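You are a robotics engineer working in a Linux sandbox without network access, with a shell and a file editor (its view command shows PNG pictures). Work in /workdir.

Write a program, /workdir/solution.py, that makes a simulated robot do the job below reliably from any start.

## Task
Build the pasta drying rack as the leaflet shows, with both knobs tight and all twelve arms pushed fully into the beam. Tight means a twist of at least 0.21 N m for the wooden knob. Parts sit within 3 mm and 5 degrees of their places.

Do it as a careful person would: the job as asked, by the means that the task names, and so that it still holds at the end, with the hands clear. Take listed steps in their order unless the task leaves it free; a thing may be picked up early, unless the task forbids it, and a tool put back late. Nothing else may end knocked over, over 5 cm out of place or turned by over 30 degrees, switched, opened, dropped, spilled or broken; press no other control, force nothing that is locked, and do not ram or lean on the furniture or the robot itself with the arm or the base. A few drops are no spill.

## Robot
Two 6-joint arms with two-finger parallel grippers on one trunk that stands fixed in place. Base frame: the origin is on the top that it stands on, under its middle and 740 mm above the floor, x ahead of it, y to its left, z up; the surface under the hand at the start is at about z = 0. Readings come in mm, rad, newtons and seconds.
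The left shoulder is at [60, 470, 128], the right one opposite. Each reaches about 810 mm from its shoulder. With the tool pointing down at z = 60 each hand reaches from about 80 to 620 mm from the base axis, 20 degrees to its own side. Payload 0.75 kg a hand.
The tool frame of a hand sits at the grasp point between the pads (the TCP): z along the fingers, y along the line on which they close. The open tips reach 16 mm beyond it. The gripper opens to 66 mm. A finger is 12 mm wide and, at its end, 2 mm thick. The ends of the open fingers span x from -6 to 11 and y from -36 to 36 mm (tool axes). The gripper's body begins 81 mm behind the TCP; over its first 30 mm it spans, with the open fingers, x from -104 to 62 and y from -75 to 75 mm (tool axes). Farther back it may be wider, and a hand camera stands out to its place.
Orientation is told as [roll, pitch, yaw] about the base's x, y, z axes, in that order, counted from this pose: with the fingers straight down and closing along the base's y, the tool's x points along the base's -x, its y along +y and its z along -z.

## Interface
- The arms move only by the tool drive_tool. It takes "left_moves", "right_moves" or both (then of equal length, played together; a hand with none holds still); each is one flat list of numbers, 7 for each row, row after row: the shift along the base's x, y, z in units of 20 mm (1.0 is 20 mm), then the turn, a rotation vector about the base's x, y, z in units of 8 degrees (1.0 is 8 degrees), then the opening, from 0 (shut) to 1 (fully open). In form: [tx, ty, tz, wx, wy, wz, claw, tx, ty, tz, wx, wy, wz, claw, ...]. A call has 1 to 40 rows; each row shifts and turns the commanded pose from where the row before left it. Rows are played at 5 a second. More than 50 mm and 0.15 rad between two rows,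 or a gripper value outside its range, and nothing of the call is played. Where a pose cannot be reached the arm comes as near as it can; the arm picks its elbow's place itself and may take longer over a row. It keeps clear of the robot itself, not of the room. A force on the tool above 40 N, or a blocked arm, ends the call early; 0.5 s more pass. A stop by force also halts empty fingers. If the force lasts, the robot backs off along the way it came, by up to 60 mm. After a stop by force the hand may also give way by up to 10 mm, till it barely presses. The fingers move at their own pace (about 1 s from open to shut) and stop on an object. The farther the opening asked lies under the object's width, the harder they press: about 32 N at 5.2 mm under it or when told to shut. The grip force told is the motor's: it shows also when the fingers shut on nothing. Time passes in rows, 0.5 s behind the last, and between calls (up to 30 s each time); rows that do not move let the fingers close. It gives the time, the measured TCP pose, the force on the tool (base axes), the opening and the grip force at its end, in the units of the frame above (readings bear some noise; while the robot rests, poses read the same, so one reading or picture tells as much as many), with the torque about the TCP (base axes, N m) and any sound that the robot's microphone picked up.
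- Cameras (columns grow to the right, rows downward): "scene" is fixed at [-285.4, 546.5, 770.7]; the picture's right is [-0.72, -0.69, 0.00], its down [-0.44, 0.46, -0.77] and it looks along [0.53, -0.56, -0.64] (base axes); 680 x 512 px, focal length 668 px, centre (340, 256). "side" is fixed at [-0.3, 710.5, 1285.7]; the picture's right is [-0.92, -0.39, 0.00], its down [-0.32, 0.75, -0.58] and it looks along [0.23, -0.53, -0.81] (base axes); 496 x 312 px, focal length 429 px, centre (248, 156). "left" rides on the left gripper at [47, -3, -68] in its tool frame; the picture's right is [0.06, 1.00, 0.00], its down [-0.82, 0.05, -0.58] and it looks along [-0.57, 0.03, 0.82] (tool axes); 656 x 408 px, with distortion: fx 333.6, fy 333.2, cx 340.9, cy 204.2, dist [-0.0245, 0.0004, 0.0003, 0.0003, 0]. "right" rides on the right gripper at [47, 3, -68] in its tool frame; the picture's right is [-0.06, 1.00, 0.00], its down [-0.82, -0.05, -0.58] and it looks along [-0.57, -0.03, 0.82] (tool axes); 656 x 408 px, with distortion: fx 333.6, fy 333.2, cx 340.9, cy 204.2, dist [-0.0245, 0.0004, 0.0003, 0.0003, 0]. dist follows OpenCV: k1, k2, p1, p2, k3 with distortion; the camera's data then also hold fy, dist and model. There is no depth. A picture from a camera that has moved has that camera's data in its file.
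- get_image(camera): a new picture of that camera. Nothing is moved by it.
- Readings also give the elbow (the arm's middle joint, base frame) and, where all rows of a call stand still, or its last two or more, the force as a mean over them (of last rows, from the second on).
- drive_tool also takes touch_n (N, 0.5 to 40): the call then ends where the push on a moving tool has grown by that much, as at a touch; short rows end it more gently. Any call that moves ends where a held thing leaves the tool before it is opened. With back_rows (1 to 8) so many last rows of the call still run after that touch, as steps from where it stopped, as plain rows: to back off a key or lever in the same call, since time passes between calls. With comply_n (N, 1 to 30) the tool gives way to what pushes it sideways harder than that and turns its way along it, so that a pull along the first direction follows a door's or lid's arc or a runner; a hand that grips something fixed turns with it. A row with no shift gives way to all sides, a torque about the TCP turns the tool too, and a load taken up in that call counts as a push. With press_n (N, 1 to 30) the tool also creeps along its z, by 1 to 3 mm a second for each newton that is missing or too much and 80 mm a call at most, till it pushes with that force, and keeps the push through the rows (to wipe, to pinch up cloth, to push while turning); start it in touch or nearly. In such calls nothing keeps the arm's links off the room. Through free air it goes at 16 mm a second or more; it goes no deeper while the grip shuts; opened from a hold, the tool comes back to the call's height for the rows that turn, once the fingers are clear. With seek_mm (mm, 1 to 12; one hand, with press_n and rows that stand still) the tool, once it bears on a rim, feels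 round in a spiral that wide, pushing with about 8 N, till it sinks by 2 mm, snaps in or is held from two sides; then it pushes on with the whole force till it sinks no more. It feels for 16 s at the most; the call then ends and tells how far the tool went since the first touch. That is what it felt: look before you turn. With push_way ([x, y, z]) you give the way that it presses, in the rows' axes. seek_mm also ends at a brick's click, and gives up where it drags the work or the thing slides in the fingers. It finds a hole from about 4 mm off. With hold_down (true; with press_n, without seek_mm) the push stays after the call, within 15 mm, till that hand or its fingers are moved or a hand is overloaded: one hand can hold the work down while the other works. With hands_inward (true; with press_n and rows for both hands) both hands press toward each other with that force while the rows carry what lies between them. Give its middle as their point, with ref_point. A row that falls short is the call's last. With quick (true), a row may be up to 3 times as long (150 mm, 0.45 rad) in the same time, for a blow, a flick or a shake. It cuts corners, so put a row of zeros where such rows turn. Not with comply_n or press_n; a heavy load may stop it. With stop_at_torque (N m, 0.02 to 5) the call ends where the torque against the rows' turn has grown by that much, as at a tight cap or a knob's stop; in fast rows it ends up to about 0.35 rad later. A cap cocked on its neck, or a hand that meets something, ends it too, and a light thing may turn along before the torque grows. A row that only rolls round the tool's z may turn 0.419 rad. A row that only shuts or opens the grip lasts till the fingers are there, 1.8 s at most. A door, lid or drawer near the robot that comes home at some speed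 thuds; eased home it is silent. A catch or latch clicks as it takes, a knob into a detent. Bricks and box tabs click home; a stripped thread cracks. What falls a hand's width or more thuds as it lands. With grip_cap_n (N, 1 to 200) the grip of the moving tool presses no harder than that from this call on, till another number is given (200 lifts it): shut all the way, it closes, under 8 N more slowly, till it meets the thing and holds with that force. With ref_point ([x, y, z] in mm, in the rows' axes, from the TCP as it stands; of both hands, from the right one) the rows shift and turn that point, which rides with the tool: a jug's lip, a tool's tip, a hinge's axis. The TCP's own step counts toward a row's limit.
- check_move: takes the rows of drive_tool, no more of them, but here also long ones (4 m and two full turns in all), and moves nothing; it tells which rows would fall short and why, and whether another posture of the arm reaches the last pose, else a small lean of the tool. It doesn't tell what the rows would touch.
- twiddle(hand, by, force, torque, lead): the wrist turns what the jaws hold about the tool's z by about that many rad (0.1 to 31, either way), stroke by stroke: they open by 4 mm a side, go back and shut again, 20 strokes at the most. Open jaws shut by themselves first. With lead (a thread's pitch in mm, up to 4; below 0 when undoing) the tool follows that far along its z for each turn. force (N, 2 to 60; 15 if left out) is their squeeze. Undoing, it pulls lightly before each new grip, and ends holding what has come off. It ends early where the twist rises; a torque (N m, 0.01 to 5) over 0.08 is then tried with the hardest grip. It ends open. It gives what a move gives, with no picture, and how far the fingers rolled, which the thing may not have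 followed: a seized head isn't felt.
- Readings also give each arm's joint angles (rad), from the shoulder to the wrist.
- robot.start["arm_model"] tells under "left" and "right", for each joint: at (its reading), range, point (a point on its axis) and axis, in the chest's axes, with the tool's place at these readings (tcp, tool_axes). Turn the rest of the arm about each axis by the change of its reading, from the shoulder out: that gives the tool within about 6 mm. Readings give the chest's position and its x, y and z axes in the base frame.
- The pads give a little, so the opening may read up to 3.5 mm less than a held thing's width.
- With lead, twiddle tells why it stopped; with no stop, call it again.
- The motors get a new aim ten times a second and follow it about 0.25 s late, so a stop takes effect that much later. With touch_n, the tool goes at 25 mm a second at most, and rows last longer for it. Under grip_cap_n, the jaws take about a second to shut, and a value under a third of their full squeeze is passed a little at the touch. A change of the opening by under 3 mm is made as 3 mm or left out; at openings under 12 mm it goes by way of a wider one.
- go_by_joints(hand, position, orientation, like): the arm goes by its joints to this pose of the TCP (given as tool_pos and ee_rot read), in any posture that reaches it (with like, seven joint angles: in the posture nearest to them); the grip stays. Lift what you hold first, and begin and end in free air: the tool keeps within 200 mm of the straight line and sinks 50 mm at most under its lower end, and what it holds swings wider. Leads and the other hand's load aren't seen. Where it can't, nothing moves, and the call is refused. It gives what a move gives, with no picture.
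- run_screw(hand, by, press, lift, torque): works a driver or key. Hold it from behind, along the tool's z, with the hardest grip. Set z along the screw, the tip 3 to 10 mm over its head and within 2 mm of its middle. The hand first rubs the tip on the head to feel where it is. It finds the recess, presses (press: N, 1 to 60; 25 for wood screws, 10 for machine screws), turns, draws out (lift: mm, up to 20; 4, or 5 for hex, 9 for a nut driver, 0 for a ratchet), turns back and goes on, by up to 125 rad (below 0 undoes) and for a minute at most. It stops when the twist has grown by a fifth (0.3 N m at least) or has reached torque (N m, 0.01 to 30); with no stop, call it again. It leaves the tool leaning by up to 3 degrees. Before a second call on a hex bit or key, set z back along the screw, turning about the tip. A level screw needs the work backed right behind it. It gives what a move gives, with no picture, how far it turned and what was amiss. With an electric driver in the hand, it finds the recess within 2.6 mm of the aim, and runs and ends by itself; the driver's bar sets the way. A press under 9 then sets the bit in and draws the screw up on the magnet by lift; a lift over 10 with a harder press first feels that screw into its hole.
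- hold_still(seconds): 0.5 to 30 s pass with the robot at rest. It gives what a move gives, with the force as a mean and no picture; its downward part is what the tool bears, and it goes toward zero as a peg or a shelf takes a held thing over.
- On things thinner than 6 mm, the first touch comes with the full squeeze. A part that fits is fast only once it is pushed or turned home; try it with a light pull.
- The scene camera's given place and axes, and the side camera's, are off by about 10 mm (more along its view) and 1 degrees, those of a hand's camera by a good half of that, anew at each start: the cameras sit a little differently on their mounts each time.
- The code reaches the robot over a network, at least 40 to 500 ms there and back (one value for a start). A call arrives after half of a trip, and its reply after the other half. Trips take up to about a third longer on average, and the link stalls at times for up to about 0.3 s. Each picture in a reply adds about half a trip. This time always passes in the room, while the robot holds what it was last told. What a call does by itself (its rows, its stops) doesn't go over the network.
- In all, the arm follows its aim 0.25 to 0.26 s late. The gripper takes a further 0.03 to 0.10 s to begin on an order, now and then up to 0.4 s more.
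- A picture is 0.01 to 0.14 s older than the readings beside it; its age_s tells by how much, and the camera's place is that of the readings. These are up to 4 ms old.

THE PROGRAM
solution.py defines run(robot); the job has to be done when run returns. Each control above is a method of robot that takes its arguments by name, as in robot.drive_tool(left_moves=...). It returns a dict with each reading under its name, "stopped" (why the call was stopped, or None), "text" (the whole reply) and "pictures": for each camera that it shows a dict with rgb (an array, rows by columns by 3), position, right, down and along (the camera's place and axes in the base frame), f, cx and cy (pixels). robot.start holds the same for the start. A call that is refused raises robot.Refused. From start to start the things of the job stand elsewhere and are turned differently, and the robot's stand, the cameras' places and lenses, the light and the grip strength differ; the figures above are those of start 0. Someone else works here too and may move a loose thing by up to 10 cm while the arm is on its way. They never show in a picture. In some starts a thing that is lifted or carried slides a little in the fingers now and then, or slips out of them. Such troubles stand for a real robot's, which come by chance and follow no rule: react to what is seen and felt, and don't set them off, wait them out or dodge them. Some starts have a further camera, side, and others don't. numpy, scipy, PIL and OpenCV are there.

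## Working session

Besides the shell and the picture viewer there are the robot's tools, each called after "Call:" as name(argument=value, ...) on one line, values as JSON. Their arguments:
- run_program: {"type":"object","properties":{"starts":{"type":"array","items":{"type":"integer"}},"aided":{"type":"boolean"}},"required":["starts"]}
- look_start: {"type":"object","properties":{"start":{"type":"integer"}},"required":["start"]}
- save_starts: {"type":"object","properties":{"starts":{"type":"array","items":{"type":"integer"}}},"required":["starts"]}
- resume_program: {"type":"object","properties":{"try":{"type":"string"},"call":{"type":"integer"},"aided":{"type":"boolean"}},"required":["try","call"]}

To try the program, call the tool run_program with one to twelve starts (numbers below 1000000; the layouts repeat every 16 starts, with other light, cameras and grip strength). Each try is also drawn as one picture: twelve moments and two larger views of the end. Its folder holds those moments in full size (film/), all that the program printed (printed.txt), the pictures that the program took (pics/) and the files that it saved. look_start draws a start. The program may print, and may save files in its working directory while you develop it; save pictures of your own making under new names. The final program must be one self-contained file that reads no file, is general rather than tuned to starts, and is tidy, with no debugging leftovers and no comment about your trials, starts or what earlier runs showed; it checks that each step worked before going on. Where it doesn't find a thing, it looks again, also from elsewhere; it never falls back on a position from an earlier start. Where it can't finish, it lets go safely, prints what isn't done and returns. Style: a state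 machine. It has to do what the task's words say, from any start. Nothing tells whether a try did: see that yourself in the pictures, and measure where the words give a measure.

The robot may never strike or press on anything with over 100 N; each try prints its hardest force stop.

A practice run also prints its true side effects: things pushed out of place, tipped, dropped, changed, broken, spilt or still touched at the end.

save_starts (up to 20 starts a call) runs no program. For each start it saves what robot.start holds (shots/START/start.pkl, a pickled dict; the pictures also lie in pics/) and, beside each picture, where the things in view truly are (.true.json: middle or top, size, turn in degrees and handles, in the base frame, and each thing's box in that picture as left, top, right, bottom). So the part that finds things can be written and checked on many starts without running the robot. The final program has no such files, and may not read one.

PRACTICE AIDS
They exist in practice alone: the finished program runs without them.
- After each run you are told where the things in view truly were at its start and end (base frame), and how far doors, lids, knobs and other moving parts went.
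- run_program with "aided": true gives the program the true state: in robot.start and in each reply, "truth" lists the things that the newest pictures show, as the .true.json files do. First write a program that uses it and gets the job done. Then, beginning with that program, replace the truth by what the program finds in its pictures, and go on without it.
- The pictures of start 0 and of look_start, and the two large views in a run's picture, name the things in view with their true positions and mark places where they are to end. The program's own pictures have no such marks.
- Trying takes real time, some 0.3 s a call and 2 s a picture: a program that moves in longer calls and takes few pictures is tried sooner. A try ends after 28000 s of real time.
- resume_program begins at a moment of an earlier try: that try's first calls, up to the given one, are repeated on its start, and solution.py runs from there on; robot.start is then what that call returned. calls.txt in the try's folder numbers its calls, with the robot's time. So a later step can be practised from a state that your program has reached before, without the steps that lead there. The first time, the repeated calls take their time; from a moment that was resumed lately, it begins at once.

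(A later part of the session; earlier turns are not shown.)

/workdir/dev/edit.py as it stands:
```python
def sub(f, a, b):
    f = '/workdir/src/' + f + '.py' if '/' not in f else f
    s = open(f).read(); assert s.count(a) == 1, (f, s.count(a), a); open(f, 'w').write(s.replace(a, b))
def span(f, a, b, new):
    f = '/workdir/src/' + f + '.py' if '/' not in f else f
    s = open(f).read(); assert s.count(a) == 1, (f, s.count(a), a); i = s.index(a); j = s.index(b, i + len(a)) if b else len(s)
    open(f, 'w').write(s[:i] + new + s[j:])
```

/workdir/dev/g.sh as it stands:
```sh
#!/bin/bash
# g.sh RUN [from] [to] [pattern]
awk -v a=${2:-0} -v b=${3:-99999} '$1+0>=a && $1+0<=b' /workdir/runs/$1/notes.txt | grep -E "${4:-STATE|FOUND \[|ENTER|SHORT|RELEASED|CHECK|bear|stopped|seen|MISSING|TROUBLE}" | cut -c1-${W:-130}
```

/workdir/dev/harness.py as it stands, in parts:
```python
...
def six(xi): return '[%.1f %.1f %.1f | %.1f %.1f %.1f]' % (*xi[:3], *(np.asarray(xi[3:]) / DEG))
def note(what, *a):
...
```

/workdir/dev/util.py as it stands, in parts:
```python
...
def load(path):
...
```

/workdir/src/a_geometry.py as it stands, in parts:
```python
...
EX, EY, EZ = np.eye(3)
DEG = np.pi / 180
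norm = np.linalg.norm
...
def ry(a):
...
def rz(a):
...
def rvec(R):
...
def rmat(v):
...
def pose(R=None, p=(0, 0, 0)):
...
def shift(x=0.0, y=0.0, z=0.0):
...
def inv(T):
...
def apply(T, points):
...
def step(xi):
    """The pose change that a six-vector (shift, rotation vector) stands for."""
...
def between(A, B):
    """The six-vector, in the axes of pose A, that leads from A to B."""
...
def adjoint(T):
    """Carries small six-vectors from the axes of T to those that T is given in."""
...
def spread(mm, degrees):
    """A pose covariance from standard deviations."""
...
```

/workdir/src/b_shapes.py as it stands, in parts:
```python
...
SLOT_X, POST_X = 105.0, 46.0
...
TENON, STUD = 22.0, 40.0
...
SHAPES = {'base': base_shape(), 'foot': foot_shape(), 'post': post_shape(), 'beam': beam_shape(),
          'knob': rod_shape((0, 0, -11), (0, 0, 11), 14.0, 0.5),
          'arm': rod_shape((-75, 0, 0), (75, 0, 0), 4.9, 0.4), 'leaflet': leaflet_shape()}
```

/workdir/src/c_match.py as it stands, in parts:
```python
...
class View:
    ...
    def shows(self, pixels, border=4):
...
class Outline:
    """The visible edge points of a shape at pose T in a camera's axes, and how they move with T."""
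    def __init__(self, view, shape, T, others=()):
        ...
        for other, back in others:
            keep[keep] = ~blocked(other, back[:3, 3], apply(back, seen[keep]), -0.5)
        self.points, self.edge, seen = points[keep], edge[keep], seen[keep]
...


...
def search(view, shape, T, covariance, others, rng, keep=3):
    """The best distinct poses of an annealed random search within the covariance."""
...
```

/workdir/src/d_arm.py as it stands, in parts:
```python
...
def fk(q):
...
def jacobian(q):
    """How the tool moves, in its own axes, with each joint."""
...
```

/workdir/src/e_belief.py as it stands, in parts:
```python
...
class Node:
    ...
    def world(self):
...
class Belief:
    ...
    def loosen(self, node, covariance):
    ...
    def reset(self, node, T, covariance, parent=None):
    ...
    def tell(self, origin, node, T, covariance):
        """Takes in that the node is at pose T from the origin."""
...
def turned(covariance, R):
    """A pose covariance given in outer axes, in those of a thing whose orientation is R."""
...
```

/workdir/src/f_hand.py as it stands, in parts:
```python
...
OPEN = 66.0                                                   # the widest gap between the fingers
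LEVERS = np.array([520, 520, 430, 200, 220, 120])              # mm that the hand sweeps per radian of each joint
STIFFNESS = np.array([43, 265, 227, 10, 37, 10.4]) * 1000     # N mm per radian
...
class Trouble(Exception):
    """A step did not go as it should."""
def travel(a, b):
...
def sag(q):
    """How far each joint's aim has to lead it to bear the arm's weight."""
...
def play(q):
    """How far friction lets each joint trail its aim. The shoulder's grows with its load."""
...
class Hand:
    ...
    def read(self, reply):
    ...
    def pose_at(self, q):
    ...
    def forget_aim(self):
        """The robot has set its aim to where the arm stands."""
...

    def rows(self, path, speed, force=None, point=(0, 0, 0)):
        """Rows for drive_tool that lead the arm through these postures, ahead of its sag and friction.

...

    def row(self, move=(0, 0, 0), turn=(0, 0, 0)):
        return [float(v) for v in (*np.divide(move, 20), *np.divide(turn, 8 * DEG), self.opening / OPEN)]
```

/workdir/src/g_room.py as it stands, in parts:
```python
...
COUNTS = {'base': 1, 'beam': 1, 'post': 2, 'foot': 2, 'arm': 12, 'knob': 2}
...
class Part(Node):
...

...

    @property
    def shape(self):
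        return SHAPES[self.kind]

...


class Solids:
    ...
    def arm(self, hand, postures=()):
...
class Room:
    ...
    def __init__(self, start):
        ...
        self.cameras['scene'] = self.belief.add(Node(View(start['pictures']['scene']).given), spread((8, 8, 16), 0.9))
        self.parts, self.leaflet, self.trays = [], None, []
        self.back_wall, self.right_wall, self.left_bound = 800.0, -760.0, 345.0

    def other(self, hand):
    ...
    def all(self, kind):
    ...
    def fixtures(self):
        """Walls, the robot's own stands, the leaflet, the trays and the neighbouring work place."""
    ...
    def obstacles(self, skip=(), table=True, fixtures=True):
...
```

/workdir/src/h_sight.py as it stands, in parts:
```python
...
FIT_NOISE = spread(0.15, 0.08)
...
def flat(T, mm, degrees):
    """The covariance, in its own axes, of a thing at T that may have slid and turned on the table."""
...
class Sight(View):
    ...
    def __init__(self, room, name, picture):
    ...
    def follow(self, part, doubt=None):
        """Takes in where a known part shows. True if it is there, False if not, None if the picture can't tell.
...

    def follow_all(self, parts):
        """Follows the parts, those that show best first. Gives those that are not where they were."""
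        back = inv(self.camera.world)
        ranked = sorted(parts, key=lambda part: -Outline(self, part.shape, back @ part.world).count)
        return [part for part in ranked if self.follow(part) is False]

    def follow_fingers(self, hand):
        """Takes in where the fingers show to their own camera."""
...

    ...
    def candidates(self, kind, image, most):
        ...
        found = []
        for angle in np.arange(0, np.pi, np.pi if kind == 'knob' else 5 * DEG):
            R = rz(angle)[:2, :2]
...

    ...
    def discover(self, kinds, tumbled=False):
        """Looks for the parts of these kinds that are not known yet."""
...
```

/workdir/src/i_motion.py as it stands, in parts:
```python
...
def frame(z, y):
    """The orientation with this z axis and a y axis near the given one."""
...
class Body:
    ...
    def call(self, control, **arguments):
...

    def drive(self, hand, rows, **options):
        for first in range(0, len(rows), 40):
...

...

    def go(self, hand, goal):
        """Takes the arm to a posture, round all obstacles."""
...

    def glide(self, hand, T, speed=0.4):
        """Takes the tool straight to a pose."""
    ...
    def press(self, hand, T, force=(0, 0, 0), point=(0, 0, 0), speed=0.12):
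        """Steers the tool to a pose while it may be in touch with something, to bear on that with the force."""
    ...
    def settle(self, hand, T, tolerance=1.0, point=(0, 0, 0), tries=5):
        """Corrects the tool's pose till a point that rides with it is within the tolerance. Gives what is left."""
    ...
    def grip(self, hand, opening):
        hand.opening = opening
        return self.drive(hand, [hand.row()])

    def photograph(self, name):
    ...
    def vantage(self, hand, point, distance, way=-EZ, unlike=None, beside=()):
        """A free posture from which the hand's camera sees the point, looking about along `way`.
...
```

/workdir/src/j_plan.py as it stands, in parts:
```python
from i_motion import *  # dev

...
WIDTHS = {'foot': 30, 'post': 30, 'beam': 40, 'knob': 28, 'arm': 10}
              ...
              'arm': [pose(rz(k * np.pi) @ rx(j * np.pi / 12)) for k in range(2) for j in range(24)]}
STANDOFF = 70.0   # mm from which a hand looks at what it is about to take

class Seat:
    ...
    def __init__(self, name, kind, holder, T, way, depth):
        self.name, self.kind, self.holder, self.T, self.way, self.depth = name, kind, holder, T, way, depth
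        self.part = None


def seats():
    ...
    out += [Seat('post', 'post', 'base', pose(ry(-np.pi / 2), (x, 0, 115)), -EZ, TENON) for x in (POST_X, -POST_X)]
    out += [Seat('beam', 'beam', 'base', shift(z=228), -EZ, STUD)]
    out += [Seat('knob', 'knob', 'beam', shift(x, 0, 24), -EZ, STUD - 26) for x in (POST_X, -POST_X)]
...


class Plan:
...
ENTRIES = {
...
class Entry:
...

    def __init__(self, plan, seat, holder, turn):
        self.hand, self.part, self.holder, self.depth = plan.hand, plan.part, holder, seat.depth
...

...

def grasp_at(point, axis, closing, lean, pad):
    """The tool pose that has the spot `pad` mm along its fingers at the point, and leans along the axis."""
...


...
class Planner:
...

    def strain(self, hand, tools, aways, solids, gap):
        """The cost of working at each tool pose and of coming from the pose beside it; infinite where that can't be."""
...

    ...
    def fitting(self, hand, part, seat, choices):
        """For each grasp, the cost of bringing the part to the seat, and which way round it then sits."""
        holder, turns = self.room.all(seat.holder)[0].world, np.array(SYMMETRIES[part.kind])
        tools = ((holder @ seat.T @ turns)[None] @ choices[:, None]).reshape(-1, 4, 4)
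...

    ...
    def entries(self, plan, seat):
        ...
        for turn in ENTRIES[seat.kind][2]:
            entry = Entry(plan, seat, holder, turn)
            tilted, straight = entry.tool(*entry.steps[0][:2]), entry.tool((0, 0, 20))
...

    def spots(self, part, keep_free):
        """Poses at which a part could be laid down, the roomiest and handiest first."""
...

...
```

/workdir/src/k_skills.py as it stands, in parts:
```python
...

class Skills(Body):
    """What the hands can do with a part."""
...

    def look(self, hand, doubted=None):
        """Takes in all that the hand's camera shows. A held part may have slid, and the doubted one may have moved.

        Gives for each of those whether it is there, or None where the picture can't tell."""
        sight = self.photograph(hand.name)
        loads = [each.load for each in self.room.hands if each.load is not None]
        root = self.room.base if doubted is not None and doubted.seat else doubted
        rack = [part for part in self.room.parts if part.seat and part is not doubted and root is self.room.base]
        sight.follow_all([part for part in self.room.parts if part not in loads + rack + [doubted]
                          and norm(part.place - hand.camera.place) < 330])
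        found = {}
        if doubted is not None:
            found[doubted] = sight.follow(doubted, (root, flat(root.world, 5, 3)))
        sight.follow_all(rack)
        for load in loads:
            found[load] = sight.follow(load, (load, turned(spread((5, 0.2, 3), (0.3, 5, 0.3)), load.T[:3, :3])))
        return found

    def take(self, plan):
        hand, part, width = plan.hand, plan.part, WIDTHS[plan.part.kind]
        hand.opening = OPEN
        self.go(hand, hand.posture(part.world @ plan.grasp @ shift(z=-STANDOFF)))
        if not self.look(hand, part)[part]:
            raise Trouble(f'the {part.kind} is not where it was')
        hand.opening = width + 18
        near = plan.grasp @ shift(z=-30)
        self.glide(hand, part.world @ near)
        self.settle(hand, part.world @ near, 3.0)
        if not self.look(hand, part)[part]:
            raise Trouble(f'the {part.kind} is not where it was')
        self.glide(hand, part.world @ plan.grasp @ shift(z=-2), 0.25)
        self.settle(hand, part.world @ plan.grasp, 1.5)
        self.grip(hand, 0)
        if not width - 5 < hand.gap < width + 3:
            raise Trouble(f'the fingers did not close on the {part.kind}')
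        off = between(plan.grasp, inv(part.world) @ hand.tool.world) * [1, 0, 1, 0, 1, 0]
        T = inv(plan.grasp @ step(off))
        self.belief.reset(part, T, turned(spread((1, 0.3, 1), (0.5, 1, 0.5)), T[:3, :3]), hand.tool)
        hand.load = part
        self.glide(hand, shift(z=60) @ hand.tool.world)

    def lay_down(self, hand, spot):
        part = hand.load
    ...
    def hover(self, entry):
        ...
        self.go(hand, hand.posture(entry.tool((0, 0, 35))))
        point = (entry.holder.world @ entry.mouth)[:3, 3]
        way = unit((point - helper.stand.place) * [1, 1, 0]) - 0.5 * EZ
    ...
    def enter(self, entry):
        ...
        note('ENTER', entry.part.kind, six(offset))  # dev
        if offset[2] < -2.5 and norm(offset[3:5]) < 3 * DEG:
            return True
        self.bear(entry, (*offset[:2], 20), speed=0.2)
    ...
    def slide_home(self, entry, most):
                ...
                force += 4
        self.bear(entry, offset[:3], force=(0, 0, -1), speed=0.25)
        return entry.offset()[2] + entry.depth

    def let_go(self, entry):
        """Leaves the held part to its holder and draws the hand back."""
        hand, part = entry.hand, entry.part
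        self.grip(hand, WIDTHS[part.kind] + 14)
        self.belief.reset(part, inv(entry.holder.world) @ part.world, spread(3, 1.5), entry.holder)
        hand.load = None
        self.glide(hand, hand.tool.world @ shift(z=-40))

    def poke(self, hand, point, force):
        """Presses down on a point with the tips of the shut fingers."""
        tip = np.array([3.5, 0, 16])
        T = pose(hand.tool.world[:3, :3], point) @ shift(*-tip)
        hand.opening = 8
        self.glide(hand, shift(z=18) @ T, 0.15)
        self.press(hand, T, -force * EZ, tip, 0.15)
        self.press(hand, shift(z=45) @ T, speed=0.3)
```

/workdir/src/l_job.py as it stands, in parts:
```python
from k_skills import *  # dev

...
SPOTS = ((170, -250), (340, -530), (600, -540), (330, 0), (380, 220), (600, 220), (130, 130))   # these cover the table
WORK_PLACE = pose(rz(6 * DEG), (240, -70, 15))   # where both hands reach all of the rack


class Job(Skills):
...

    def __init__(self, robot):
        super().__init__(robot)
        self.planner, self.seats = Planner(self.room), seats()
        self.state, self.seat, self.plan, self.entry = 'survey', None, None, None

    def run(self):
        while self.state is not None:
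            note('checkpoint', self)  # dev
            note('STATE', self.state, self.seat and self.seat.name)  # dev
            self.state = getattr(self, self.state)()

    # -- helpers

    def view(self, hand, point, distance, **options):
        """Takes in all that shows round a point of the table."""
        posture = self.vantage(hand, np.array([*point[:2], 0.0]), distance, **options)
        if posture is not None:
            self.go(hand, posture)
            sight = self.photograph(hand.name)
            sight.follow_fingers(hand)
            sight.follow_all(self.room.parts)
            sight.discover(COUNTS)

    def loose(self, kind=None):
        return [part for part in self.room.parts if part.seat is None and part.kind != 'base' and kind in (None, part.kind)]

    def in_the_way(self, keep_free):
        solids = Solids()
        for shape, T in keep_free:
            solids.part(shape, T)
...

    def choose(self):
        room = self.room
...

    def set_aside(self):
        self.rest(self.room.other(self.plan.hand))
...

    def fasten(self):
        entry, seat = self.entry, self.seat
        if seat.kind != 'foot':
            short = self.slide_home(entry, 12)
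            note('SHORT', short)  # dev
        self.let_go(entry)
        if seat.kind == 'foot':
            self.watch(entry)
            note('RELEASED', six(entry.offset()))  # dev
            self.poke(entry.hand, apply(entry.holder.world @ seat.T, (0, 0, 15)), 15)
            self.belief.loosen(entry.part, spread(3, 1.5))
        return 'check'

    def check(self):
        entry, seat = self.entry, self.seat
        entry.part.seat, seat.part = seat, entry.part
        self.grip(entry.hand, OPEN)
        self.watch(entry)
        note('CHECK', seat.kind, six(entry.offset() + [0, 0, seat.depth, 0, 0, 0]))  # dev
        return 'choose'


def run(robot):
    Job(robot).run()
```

View /workdir/tmp/a.png

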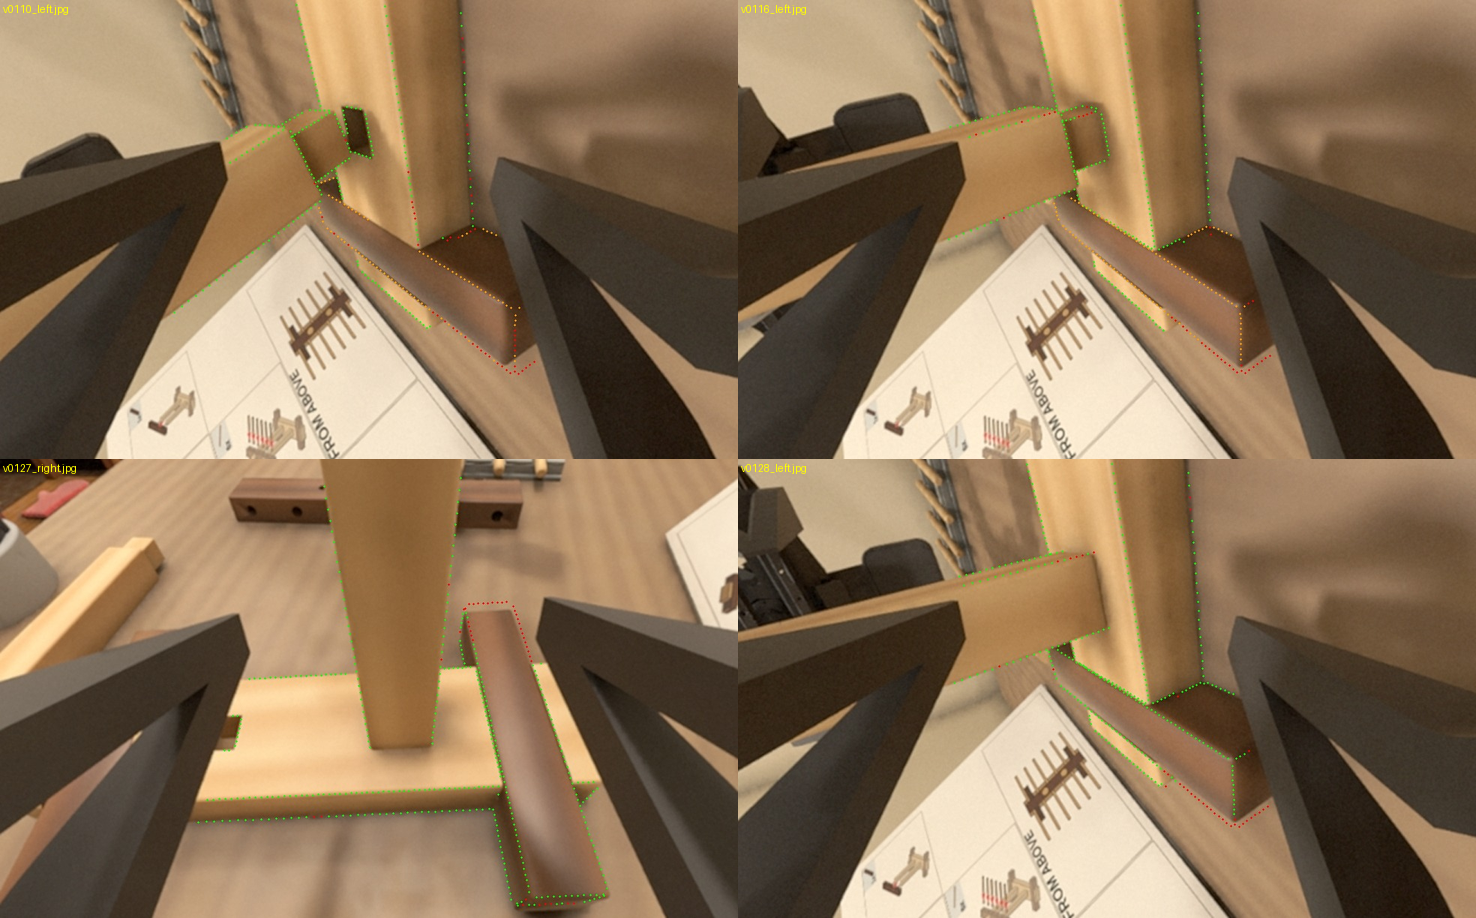

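```bash
cd /workdir && W=170 dev/g.sh 016_start14 117 124 drive; W=170 dev/g.sh 016_start14 152 159 drive; python3 - <<'E'
import pickle
L=pickle.load(open('runs/016_start14/log.pkl','rb'))
print([(n,e.get('right_gripper_force')) for n,c,kw,e in L if 100<n<125 and c=='drive_tool'])
E
dev/g.sh 016_start14 163 190 "follow|STATE|picture" | tail -22
```

```text
117 drive_tool {'right_moves': 6} t231.2 p[362.6, -107.1, 142.0] F[-0.3, 1.2, 3.1] M[-0.11, -0.21, -0.22] gap29.2 
118 drive_tool {'right_moves': 4} t232.6 p[362.6, -108.4, 136.6] F[0.6, 2.4, 4.9] M[-0.27, -0.22, -0.22] gap29.2 
119 drive_tool {'right_moves': 1} t233.5 p[362.9, -108.2, 135.7] F[0.8, 1.5, 9.2] M[-0.36, -0.08, -0.13] gap29.2 
120 drive_tool {'right_moves': 5} t235.1 p[361.4, -108.5, 133.3] F[-0.5, 2.7, 15.8] M[0.27, 0.09, -0.18] gap29.2 
121 drive_tool {'right_moves': 1} t236.0 p[361.4, -108.5, 133.3] F[-0.3, 5.4, 17.4] M[0.06, -0.02, -0.58] gap29.2 
122 drive_tool {'right_moves': 5} t237.7 p[360.7, -112.2, 127.7] F[6.1, 7.2, 19.7] M[0.5, 0.23, -0.15] gap29.2 
123 drive_tool {'right_moves': 6} t239.5 p[361.6, -114.2, 127.6] F[3.2, 3.9, 6.0] M[-0.27, -0.21, 0.05] gap29.2 
124 drive_tool {'right_moves': 1} t240.5 p[362.5, -117.3, 124.2] F[-0.4, 1.2, 2.9] M[-0.02, -0.08, -0.21] gap44.5 
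152 drive_tool {'right_moves': 5} t291.2 p[265.0, -124.1, 140.6] F[-0.7, -2.8, 4.5] M[0.0, -0.32, -0.02] gap29.2 
153 drive_tool {'right_moves': 1} t292.0 p[265.1, -123.7, 135.4] F[0.9, -0.7, 7.7] M[0.01, 0.2, 0.26] gap29.2 
154 drive_tool {'right_moves': 1} t292.9 p[265.0, -124.0, 132.2] F[0.9, 1.8, 8.9] M[-0.05, 0.12, 0.11] gap29.2 
155 drive_tool {'right_moves': 1} t293.8 p[265.2, -123.5, 131.8] F[-1.1, 1.0, 10.0] M[-0.19, -0.07, -0.24] gap29.2 
156 drive_tool {'right_moves': 5} t295.5 p[266.8, -124.2, 131.7] F[2.0, -1.9, 16.1] M[-0.05, -0.37, 0.33] gap29.2 
157 drive_tool {'right_moves': 5} t297.2 p[265.4, -124.8, 128.3] F[5.4, 2.4, 21.0] M[-0.09, -0.67, 0.21] gap29.6 
158 drive_tool {'right_moves': 5} t298.8 p[263.6, -124.4, 128.0] F[4.7, -2.6, 5.4] M[0.11, 0.33, 0.37] gap29.2 
159 drive_tool {'right_moves': 1} t299.9 p[260.9, -125.0, 125.7] F[0.5, 1.1, 3.5] M[-0.04, -0.16, -0.13] gap44.5 
[(101, 0.0), (102, 33.2), (103, 33.5), (104, 32.9), (105, 32.8), (108, 33.5), (111, 33.1), (112, 33.3), (113, 33.2), (114, 33.0), (117, 32.8), (118, 32.9), (119, 33.2), (120, 33.0), (121, 33.2), (122, 33.2), (123, 32.5), (124, 0.0)]
163   follow left post 12 n94 s0.99 ok  [0.0 0.3 0.1 | 0.5 0.4 0.0] chi 1
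163   follow left foot 14 n68 s0.82 ok  [0.2 -0.6 -0.1 | -0.2 0.2 -0.2] chi 10
163 STATE choose post
163 STATE set_aside beam
166 picture left
166   follow left arm 27 n81 s0.96 ok  [1.5 -0.2 0.8 | -0.0 -0.1 0.0] chi 4
166   follow left arm 28 n49 s0.91 ok  [0.2 0.1 0.1 | -0.0 -0.0 -0.0] chi 2
166   follow left arm 25 n41 s0.84 ok  [0.1 0.2 -0.1 | 0.0 0.0 -0.0] chi 5
166   follow left beam 11 n108 s0.98 ok  [-0.4 -1.5 0.9 | -0.0 0.1 0.1] chi 15
168 picture left
168   follow left arm 27 n74 s0.90 ok  [0.2 -0.3 0.6 | 0.0 0.0 0.0] chi 3
168   follow left arm 28 n42 s0.93 ok  [0.2 0.1 0.5 | -0.1 -0.1 0.0] chi 1
168   follow left beam 11 n114 s0.96 ok  [-0.2 -0.7 0.2 | 0.0 0.1 0.1] chi 4
174 picture left
174   follow left beam 11 n79 s1.00 ok  [0.1 -0.0 -0.2 | 0.0 -0.4 -0.0] chi 0
179 picture left
179   follow left base 10 n75 s1.00 ok  [0.1 0.7 -0.2 | -0.1 -0.1 -0.0] chi 3
179   follow left beam 11 n109 s0.96 ok  [0.3 -0.6 0.8 | 0.0 0.1 -0.0] chi 5
179 STATE choose beam
179 STATE fetch beam
182 picture right
182   follow right beam 11 n102 s0.17 NO  [1.0 3.2 0.4 | 0.1 -0.0 -0.1] chi 9
```

```bash
cd /workdir && R=runs/016_start14; python3 dev/mont.py tmp/a.png 2 0.6 $R/v0179_left.jpg $R/v0182_right.jpg
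```

```text
(no output)
```

View /workdir/tmp/a.png

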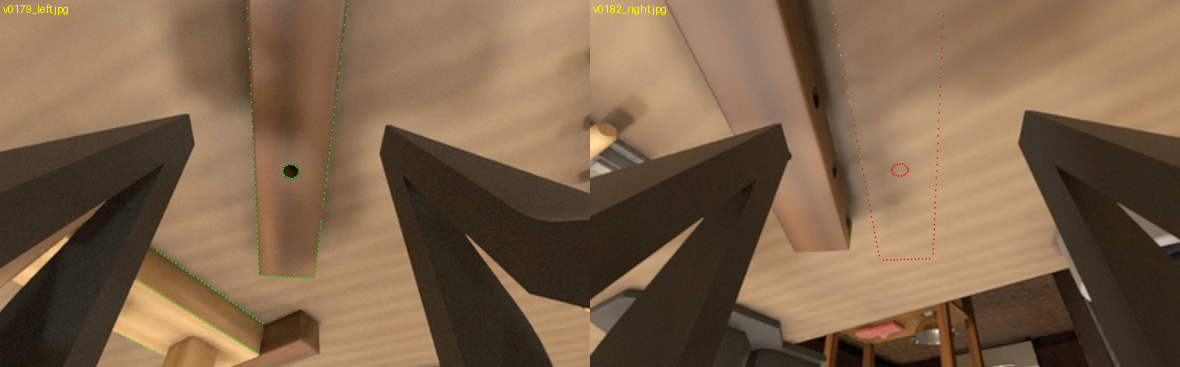

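```bash
cd /workdir && python3 - <<'E'
import sys; sys.path.insert(0, 'dev')
from edit import *
sub('c_match', "apply(back, seen[keep]), -0.5)", "apply(back, seen[keep]), 0.2)")
span('f_hand', "    def rows(self, path", "    def row(self", '''    def aims(self, path, force=None, point=(0, 0, 0)):
        """The aims that lead the arm through these postures, ahead of its sag and friction.

        In free air they start from where the arm truly is. With a force, to be exerted at a point of the tool by
        the end, they carry on the course of the aims before, from which a touch may have kept the arm."""
        corners = [self.q if force is None and not self.push.any() else self.course] + list(path)
        fine = np.concatenate([np.linspace(a, b, int(travel(a, b) / 5) + 2 + 6 // len(path))[1:]
                               for a, b in zip(corners, corners[1:])])
        bias = self.aim - corners[0] - sag(corners[0]) - self.way * play(corners[0]) - self.push
        push = np.zeros(6)
        if force is not None:
            pull = self.pose_at(fine[-1])[:3, :3].T @ force
            push = jacobian(fine[-1] + self.linkage.offsets).T @ np.concatenate([pull, np.cross(point, pull)]) / STIFFNESS
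        aims, last = [self.aim], corners[0]
        for q, trail, lead in zip(fine, play(fine), sag(fine) + np.linspace(self.push, push, len(fine) + 1)[1:]):
            self.way = np.clip(self.way + (q - last) * LEVERS / 0.8, -1, 1)
            bias = bias * np.exp(-travel(q, last) / 300)
            aims.append(q + lead + self.way * trail + bias)
            last = q
        self.aim, self.course, self.push = aims[-1], fine[-1], push
        return np.array(aims)

    def easing(self):
        """The aims that take all push off the arm where it stands."""
        aims = np.linspace(self.aim, self.q + sag(self.q), 8)
        self.aim, self.course, self.way, self.push = aims[-1], self.q.copy(), np.zeros(6), np.zeros(6)
        return aims

    def rows(self, aims, speed, least=0):
        """Rows for drive_tool that go through these aims, `least` of them or more."""
        T = fk(aims)
        turns = np.arccos(np.clip((np.einsum('nij,nij->n', T[1:, :3, :3], T[:-1, :3, :3]) - 1) / 2, -1, 1))
        effort = np.max([norm(np.diff(T[:, :3, 3], axis=0), axis=1) / 46, turns / 0.138,
                         np.abs(np.diff(aims, axis=0)).max(1) / 0.22], 0)
        done = np.concatenate([[0], np.cumsum(effort + 1e-9)])
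        count = max(int(done[-1] / speed) + 1, least - 2)
        single = count == 1 and done[-1] < 0.3 and not least
        paces = np.array([1] if single else [0.5] + [1] * (count - 1) + [0.5, 0.15])
        marks = np.concatenate([[0], np.cumsum(paces)]) * done[-1] / paces.sum()
        T = fk(np.array([np.interp(marks, done, aim) for aim in aims.T]).T)
        return [self.row(B[:3, 3] - A[:3, 3], rvec(B[:3, :3] @ A[:3, :3].T)) for A, B in zip(T, T[1:])]

''')
span('i_motion', "    def drive(self", "    def go(self", '''    def drive(self, rows):
        """Plays the rows of one hand, or equally many of both."""
        for first in range(0, max(map(len, rows.values())), 40):
            reply = self.call('drive_tool', **{f'{hand.name}_moves': sum(rows[hand][first:first + 40], []) for hand in rows})
            if reply['stopped']:
                for hand in rows:
                    hand.forget_aim()
                raise Trouble(reply['stopped'])

    def steer(self, aims, speed):
        """Leads one hand, or both in step, through their aims."""
        least = max(len(hand.rows(aims[hand], speed, 3)) for hand in aims) if len(aims) > 1 else 0
        self.drive({hand: hand.rows(aims[hand], speed, least) for hand in aims})

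    def move(self, hand, path, speed=1.0, force=None, point=(0, 0, 0)):
        self.steer({hand: hand.aims(path, force, point)}, speed)

    def ease(self, *hands):
        self.steer({hand: hand.easing() for hand in hands}, 0.25)

''')
sub('i_motion', "        return self.drive(hand, [hand.row()])", "        self.drive({hand: [hand.row()]})")
span('j_plan', "    def __init__(self, plan, seat, holder, turn):", "def grasp_at", '''    def __init__(self, room, plan, seat, turn):
        self.hand, self.part, self.goal, self.depth = plan.hand, plan.part, plan.goal, seat.depth
        self.holder, self.posts = room.all(seat.holder)[0], room.all('post')
        face, corner, _, self.steps = ENTRIES[seat.kind]
        axes = frame(-seat.way, np.cross(EX, seat.way)) @ rz(turn * DEG)
        self.home = pose(axes, apply(seat.T, face)) @ shift(*corner)
        self.corner = inv(plan.goal) @ self.home

    @property
    def mouth(self):
        """Where the leading corner enters the seat. The beam has to meet the studs, however the posts lean."""
        T = self.holder.world
        if self.part.kind == 'beam':
            near, far = sorted((apply(post.T, (100 + STUD, 0, 0)) for post in self.posts), key=lambda tip: tip[0])
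            T = T @ pose(rz((far - near)[1] / (2 * POST_X)), (far + near) * [0.5, 0.5, 0])
        return T @ self.home @ shift(z=self.depth)

    @property
    def point(self):
        """The leading corner in the tool's axes."""
        return (self.part.T @ self.corner)[:3, 3]

    def tool(self, place, tilt=(0, 0, 0)):
        return self.mouth @ pose(rmat(np.multiply(tilt, DEG)), place) @ inv(self.part.T @ self.corner)

    def push(self, force):
        return self.mouth[:3, :3] @ force

    def offset(self):
        """Where the leading corner is, from the mouth of the seat."""
        return between(self.mouth, self.part.world @ self.corner)


''')
sub('j_plan', "Entry(plan, seat, holder, turn)", "Entry(self.room, plan, seat, turn)")
sub('k_skills', "point = (entry.holder.world @ entry.mouth)[:3, 3]", "point = entry.mouth[:3, 3]")
sub('g_room', "self.parts, self.leaflet, self.trays = [], None, []", "self.parts, self.lost, self.leaflet, self.trays = [], [], None, []")
sub('g_room', '''    @property
    def base(self):''', '''    def forget(self, part):
        """The part is no longer where it was."""
        self.parts.remove(part)
        self.lost.append((part.kind, part.place))

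    @property
    def base(self):''')
span('k_skills', "    def look(self", "    def lay_down(", '''    def look(self, hand, doubted=None):
        """Takes in all that the hand's camera shows. A held part may have slid, and the doubted one may have moved.

        Gives for each part whether it is there, or None where the picture can't tell."""
        room, sight = self.room, self.photograph(hand.name)
        loads = [each.load for each in room.hands if each.load is not None]
        root = room.base if doubted is not None and doubted.seat else doubted
        near = [part for part in room.parts if part not in loads + [doubted] and norm(part.place - hand.camera.place) < 330]
        riding = [part for part in near if root is room.base and (part is root or part.parent is not None)]
        found = sight.follow_all([part for part in near if part not in riding])
        if doubted is not None:
            found[doubted] = sight.follow(doubted, (root, flat(root.world, 5, 3)))
        found.update(sight.follow_all(riding))
        for load in loads:
            found[load] = sight.follow(load, (load, turned(spread((5, 0.2, 3), (0.3, 5, 0.3)), load.T[:3, :3])))
        return found

    def confirm(self, hand, part):
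        if not self.look(hand, part)[part]:
            self.room.forget(part)
            raise Trouble(f'the {part.kind} is not where it was')

    def clasp(self, hand, part, grasp):
        """Closes the fingers on a part."""
        width, near = WIDTHS[part.kind], grasp @ shift(z=-30)
        hand.opening = OPEN
        self.go(hand, hand.posture(part.world @ grasp @ shift(z=-STANDOFF)))
        self.confirm(hand, part)
        hand.opening = width + 18
        self.glide(hand, part.world @ near)
        self.settle(hand, part.world @ near, 3.0)
        self.confirm(hand, part)
        self.glide(hand, part.world @ grasp @ shift(z=-2), 0.25)
        self.settle(hand, part.world @ grasp, 1.5)
        self.grip(hand, 0)
        if not width - 5 < hand.gap < width + 3:
            raise Trouble(f'the fingers did not close on the {part.kind}')

    def take(self, plan):
        hand, part = plan.hand, plan.part
        self.clasp(hand, part, plan.grasp)
        off = between(plan.grasp, inv(part.world) @ hand.tool.world) * [1, 0, 1, 0, 1, 0]
        T = inv(plan.grasp @ step(off))
        self.belief.reset(part, T, turned(spread((1, 0.3, 1), (0.5, 1, 0.5)), T[:3, :3]), hand.tool)
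        hand.load = part
        self.glide(hand, shift(z=60) @ hand.tool.world)

    def drag(self, plan):
        """Slides the rack over the table by one of its posts, till its base is at the plan's goal."""
        hand, post, base = plan.hand, plan.part, self.room.base
        self.clasp(hand, post, plan.grasp)
        held = inv(base.world) @ hand.tool.world
        for _ in range(30):
            miss = between(base.world, plan.goal) * [1, 1, 0, 0, 0, 1]
            length = np.hypot(norm(miss[:2]), 110 * miss[5])
            note('  drag', six(miss), six(between(base.world @ held, hand.tool.world)))  # dev
            if length < 7:
                break
            hand.course = hand.q
            self.press(hand, base.world @ step(miss * min(1, 20 / length)) @ held, 3 * base.world[:3, :3] @ miss[:3] / length,
                       speed=0.25)
            moved = between(base.world @ shift(*held[:3, 3]), hand.tool.world @ pose(held[:3, :3].T)) * [1, 1, 0, 0, 0, 1]
            base.T = base.T @ shift(*held[:3, 3]) @ step(moved) @ shift(*-held[:3, 3])
            self.belief.loosen(base, flat(base.T, 2, 2))
            self.look(hand, base)
        self.ease(hand)
        self.grip(hand, OPEN)
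        self.glide(hand, hand.tool.world @ shift(z=-STANDOFF))
        self.belief.loosen(base, flat(base.T, 2, 2))
        self.look(hand, base)

''')
span('k_skills', "    def let_go(self", "    def poke(", '''    def let_go(self, entry):
        """Leaves the held part to its holder and draws the hand back."""
        hand, part = entry.hand, entry.part
        self.ease(hand)
        self.grip(hand, WIDTHS[part.kind] + 14)
        self.belief.reset(part, entry.goal, FIT_NOISE, entry.holder)
        hand.load = None
        self.glide(hand, hand.tool.world @ shift(z=-40))

    def seated(self, entry):
        """Whether both hands' cameras show the part at the bottom of its seat."""
        part, about = entry.part, adjoint(entry.corner)
        self.belief.reset(part, entry.goal, about @ spread((1, 1, 4), 1.5) @ about.T, entry.holder)
        seen = [self.look(hand, entry.holder).get(part) for hand in (self.room.other(entry.hand), entry.hand)]
        off = between(entry.home, part.T @ entry.corner)
        note('CHECK', part.kind, seen, six(off))  # dev
        if False in seen or True not in seen or norm(off[:3]) > 2.5 or norm(off[3:]) > 3 * DEG:
            return False
        self.belief.tell(entry.holder, part, entry.goal, about @ spread(*PLAY[part.kind]) @ about.T)
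        return True

''')
sub('k_skills', "        self.bear(entry, offset[:3], force=(0, 0, -1), speed=0.25)\n", "")
sub('k_skills', "        if offset[2] < -2.5 and norm(offset[3:5]) < 3 * DEG:\n", "        if offset[2] < -1.5 and norm(offset[:2]) < 2.5 and norm(offset[3:5]) < 5 * DEG:\n")
sub('k_skills', "class Skills(Body):", """PLAY = {'foot': (0.25, 0.2), 'post': (0.2, 0.6), 'beam': ((2, 2, 0.3), 0.6), 'knob': (0.5, 1), 'arm': (0.3, 1.5)}   # mm, degrees


class Skills(Body):""")
span('h_sight', "    def follow_all(self", "    def follow_fingers", '''    def follow_all(self, parts):
        """Follows the parts, those that show best first."""
        back = inv(self.camera.world)
        ranked = sorted(parts, key=lambda part: -Outline(self, part.shape, back @ part.world).count)
        return {part: self.follow(part) for part in ranked}

''')
sub('j_plan', "    def spots(self, part, keep_free):", '''    def dragging(self, goal):
        """The best plan that slides the rack, held low by a post, to a pose of its base."""
        base, plans = self.room.base, []
        for post in self.room.all('post'):
            choices = np.array([inv(post.T) @ shift(post.T[0, 3], 0, 48) @ pose(frame(rz(turn) @ ry(slope * DEG)[:, 0], -rz(turn)[:, 1]))
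                                @ shift(-3, 0, -4) for turn in np.arange(4) * np.pi / 2 for slope in (15, 25, 35)])
            solids = self.room.obstacles([post], table=False)
            for hand in self.room.hands:
                tools = [T @ post.T @ choices for T in (base.world, goal)]
                cost = (self.strain(hand, tools[0], tools[0] @ shift(z=-STANDOFF), solids, 48)
                        + self.strain(hand, tools[1], tools[1] @ shift(z=-STANDOFF), self.room.fixtures(), OPEN)
                        + travel(*map(hand.posture, tools)) / 200)
                plans.append(Plan(hand, post, choices[cost.argmin()], goal, cost.min()))
        return min(plans, key=lambda plan: plan.cost)

    def spots(self, part, keep_free):''')
span('l_job', "    def __init__(self, robot):", "    def loose(self", '''    def __init__(self, robot):
        super().__init__(robot)
        self.planner, self.seats = Planner(self.room), seats()
        self.state, self.seat, self.plan, self.entry = 'survey', self.seats[0], None, None

    def run(self):
        while self.state is not None:
            note('checkpoint', self)  # dev
            note('STATE', self.state, self.seat and self.seat.name)  # dev
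            try:
                self.state = getattr(self, self.state)()
            except Trouble as trouble:
                note('TROUBLE', trouble)  # dev
                self.seat.troubles.append(str(trouble))
                self.state = 'recover' if len(self.seat.troubles) < PATIENCE else None

    # -- helpers

    def view(self, hand, point, distance, tumbled=False, **options):
        """Takes in all that shows round a point of the table."""
        posture = self.vantage(hand, np.array([*point[:2], 0.0]), distance, **options)
        if posture is not None:
            self.go(hand, posture)
            sight = self.photograph(hand.name)
            sight.follow_fingers(hand)
            sight.follow_all(self.room.parts)
            sight.discover(COUNTS, tumbled)

''')
sub('l_job', "WORK_PLACE =", "PATIENCE = 3   # troubles with one part before the job is given up\nWORK_PLACE =")
sub('j_plan', "        self.part = None\n", "        self.part, self.troubles = None, []\n")
span('l_job', "    def choose(self):", "    def set_aside", '''    def search(self):
        """Looks for a missing part near where it last was, then all over the table, from changing sides."""
        room = self.room
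        kind, near = room.lost.pop() if room.lost else (self.seat.kind, (330, -100))
        missing, rng = room.missing(kind), np.random.default_rng(len(self.seat.troubles))
        spots = [near[:2] + rng.normal(0, scatter, 2) for scatter in (0, 0, 60, 60)]
        for turn, spot in enumerate(spots + 2 * sorted(SPOTS, key=lambda spot: norm(np.subtract(spot, near[:2])))):
            if not missing or room.missing(kind) < missing:
                return 'choose'
            hand = room.hands[int(spot[1] < 0)]
            self.rest(room.other(hand))
            hand.opening = OPEN
            self.view(hand, spot, (380, 280)[turn % 2], True, way=rng.normal(-EZ, 0.03 * min(turn, 8)), unlike=hand.q)
        raise Trouble(f'a {kind} is nowhere to be seen')

    def choose(self):
        room = self.room
        self.seat = seat = next((seat for seat in self.seats if seat.part is None), None)
        if seat.kind == 'knob':
            return None
        if room.lost or not self.loose(seat.kind):
            return 'search'
        rack = [(SHAPES['base'], np.eye(4))] + [(SHAPES['foot'], each.T) for each in self.seats if each.kind == 'foot']
        trip = between(room.base.world, self.work_place())
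        track = [(shape, room.base.world @ step(t * trip) @ T) for shape, T in rack for t in np.linspace(0, 1, 5)]
        if seat.kind == 'foot':
            for part in self.in_the_way([(SHAPES['foot'], room.base.world @ seat.T)]):
                return self.park(part, track)
        if seat.kind == 'beam' and (norm(trip[:2]) > 18 or abs(trip[5]) > 6 * DEG):
            for part in self.in_the_way(track):
                return self.park(part, track)
            return 'shift_rack'
        self.plan = min((self.planner.direct(part, part.world, seat) for part in self.loose(seat.kind)), key=lambda plan: plan.cost)
        if self.plan.hand is None:
            return self.park(self.loose(seat.kind)[0], track)
        return 'fetch'

    def work_place(self):
        return WORK_PLACE

    def shift_rack(self):
        plan = self.planner.dragging(self.work_place())
        if not np.isfinite(plan.cost):
            raise Trouble('no hand can move the rack')
        self.rest(self.room.other(plan.hand))
        self.drag(plan)
        return 'choose'

    def recover(self):
        return 'choose'

''')
span('l_job', "    def fasten(self):", "def run(robot)", '''    def fasten(self):
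        entry, seat = self.entry, self.seat
        if seat.kind != 'foot':
            short = self.slide_home(entry, 5)
            note('SHORT', short)  # dev
        self.let_go(entry)
        if seat.kind == 'foot':
            self.poke(entry.hand, apply(entry.holder.world @ seat.T, (0, 0, 15)), 15)
        return 'check'

    def check(self):
        entry, seat = self.entry, self.seat
        self.grip(entry.hand, OPEN)
        if not self.seated(entry):
            return None
        entry.part.seat, seat.part = seat, entry.part
        return 'choose'


''')
E
cat > dev/m.py <<'E'
def upgrade(job):
    if not hasattr(job.room, 'lost'): job.room.lost = []
    for seat, new in zip(job.seats, seats()):
        for k, v in vars(new).items():
            if k not in ('part', 'troubles') or not hasattr(seat, k): setattr(seat, k, v)
        if seat.kind == 'foot' and seat.part is not None and norm(seat.part.T[:3, 3] - seat.T[:3, 3]) > 1:
            job.belief.reset(seat.part, seat.T, spread(.25, .2), job.room.base)
    return job
def main(robot, job):
    (upgrade(job) if job else Job(robot)).run()
E
grep -n "heading\|rz(np.pi)" src/h_sight.py src/l_job.py; python3 - <<'E'
import sys; sys.path[:0]=['/workdir/src','/workdir/dev']
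E
```

```text
src/h_sight.py:11:         'post': [shift(8, 0, 15), pose(rz(np.pi), (-8, 0, 15))],
```

```bash
cd /workdir && python3 - <<'E'
import sys; sys.path.insert(0, 'dev')
from edit import *
sub('h_sight', "np.arange(0, np.pi, np.pi if", "np.arange(-np.pi / 2, np.pi / 2, np.pi if")
sub('l_job', "WORK_PLACE = pose(rz(6 * DEG), (240, -70, 15))   # where both hands reach all of the rack\n", "")
sub('j_plan', "STANDOFF = 70.0 ", "WORK_PLACE = pose(rz(6 * DEG), (240, -70, 15))   # with its base here, both hands reach all of the rack\nBEAM_Z = 228.0\nSTANDOFF = 70.0 ")
sub('j_plan', "shift(z=228)", "shift(z=BEAM_Z)")
sub('j_plan', '''    def strain(self''', '''    def rack_is_handy(self):
        trip = between(self.room.base.world, WORK_PLACE)
        return norm(trip[:2]) < 20 and abs(trip[5]) < 7 * DEG

    def holder(self, seat):
        """The pose that a seat's holder has, or will have when the seat's turn comes."""
        part = self.room.all(seat.holder)[0]
        if seat.holder == 'beam' and part.seat is None:
            return WORK_PLACE @ shift(z=BEAM_Z)
        return WORK_PLACE if seat.kind == 'beam' and not self.rack_is_handy() else part.world

    def strain(self''')
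sub('j_plan', "holder, turns = self.room.all(seat.holder)[0].world, np", "holder, turns = self.holder(seat), np")
span('l_job', "    def work_place(self)", "    def shift_rack", "")
s = open('src/l_job.py').read().replace("self.work_place()", "WORK_PLACE"); open('src/l_job.py', 'w').write(s)
sub('l_job', "(norm(trip[:2]) > 18 or abs(trip[5]) > 6 * DEG)", "not self.planner.rack_is_handy()")
sub('j_plan', "self.hand, self.part, self.goal, self.depth = plan.hand, plan.part, plan.goal, seat.depth", "self.hand, self.part, self.goal, self.seat, self.depth = plan.hand, plan.part, plan.goal, seat, seat.depth")
sub('k_skills', "        self.belief.tell(entry.holder, part, entry.goal, about @ spread(*PLAY[part.kind]) @ about.T)\n",
 "        about = adjoint(inv(entry.seat.T) @ entry.home)\n        self.belief.reset(part, entry.seat.T, about @ spread(*PLAY[part.kind]) @ about.T, entry.holder)\n")
E
python3 dev/build.py dev/m.py runs/015_start14/c0094.pkl && cd dev && timeout 300 python3 dry.py 14 015_start14 | tail -8; grep -E "STATE|TROUB" ../tmp/dry/notes.txt | head -40 | tail -28 | tr '\n' ';'
```

```text
2033 lines
calls 192 real 7 s, cpu 8 s
94 STATE fetch post;112 STATE insert post;192 TROUBLE the post does not go in;192 STATE recover post;192 STATE choose post;192 TROUBLE no hand can take the post;192 STATE recover post;192 STATE choose post;192 TROUBLE no hand can take the post;
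```

```bash
cd /workdir && sed -i "s/if seat.kind == 'foot' and seat.part is not None and norm(seat.part.T\[:3, 3\] - seat.T\[:3, 3\]) > 1:/if seat.kind in ('foot', 'post') and seat.part is not None and norm(seat.part.T[:3, 3] - seat.T[:3, 3]) > (1 if seat.kind == 'foot' else 3):/; s/spread(.25, .2), job/spread(*((.25, .2) if seat.kind == 'foot' else ((.2, 1, 1), .6))), job/" dev/m.py && python3 dev/build.py dev/m.py runs/016_start14/c0163.pkl && cd dev && timeout 300 python3 dry.py 14 016_start14 | tail -8; grep -E "STATE|TROUB" ../tmp/dry/notes.txt | head -40 | tr '\n' ';'
```

```text
2033 lines
calls 569 real 10 s, cpu 11 s
163 STATE set_aside beam;190 STATE choose beam;190 STATE set_aside beam;209 STATE choose beam;209 STATE shift_rack beam;236 STATE choose beam;236 STATE fetch beam;253 STATE insert beam;347 TROUBLE the beam does not go in;347 STATE recover beam;347 STATE choose beam;347 STATE fetch beam;364 STATE insert beam;458 TROUBLE the beam does not go in;458 STATE recover beam;458 STATE choose beam;458 STATE fetch beam;475 STATE insert beam;569 TROUBLE the beam does not go in;
```

Call:
resume_program(try="016_start14", call=163)

```text
start 14: the program ran to its end; ended at 550 s after 163 calls; force stops 0; side effects: none; picture: runs/017_start14/film.png
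truly, at the start (base frame, mm): rack base middle [316.0, -107.0, 15.0], turned 100.0 degrees; cross foot middle [282.0, 63.0, 15.0], turned -5.0 degrees; rack post middle [367.0, -6.0, 15.0], turned -91.0 degrees; cross foot middle [331.0, -337.0, 15.0], turned -3.0 degrees; rack post middle [379.0, -258.0, 15.0], turned -90.0 degrees; rack beam middle [301.0, 151.0, 13.0], turned 90.0 degrees; drying arm middle [262.0, 286.0, 19.0], turned -92.0 degrees; drying arm middle [302.0, 284.0, 19.0], turned -92.0 degrees; drying arm middle [342.0, 283.0, 19.0], turned -92.0 degrees; drying arm middle [382.0, 281.0, 19.0], turned -92.0 degrees; drying arm middle [422.0, 279.0, 19.0], turned -92.0 degrees; drying arm middle [462.0, 278.0, 19.0], turned -92.0 degrees; drying arm middle [253.0, -504.0, 19.0], turned -100.0 degrees; drying arm middle [292.0, -511.0, 19.0], turned -100.0 degrees; drying arm middle [332.0, -518.0, 19.0], turned -100.0 degrees; drying arm middle [371.0, -524.0, 19.0], turned -100.0 degrees
truly, at the end (base frame, mm): rack base middle [238.0, -75.0, 15.0], turned 96.0 degrees; cross foot middle [134.0, -87.0, 15.0], turned -84.0 degrees; rack post middle [192.0, -80.0, 139.0], turned -84.0 degrees; cross foot middle [342.0, -63.0, 15.0], turned -84.0 degrees; rack post middle [283.0, -69.0, 139.0], turned 6.0 degrees; rack beam middle [237.0, -75.0, 243.0], turned -82.0 degrees; drying arm middle [262.0, 286.0, 19.0], turned -92.0 degrees; drying arm middle [302.0, 284.0, 19.0], turned -92.0 degrees; drying arm middle [342.0, 283.0, 19.0], turned -92.0 degrees; drying arm middle [382.0, 281.0, 19.0], turned -92.0 degrees; drying arm middle [422.0, 279.0, 19.0], turned -92.0 degrees; drying arm middle [462.0, 278.0, 19.0], turned -92.0 degrees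; drying arm middle [253.0, -504.0, 19.0], turned -100.0 degrees; drying arm middle [292.0, -511.0, 19.0], turned -100.0 degrees; drying arm middle [332.0, -518.0, 19.0], turned -100.0 degrees; drying arm middle [371.0, -524.0, 19.0], turned -100.0 degrees
calls 326 real 292 s, cpu 21 s
```

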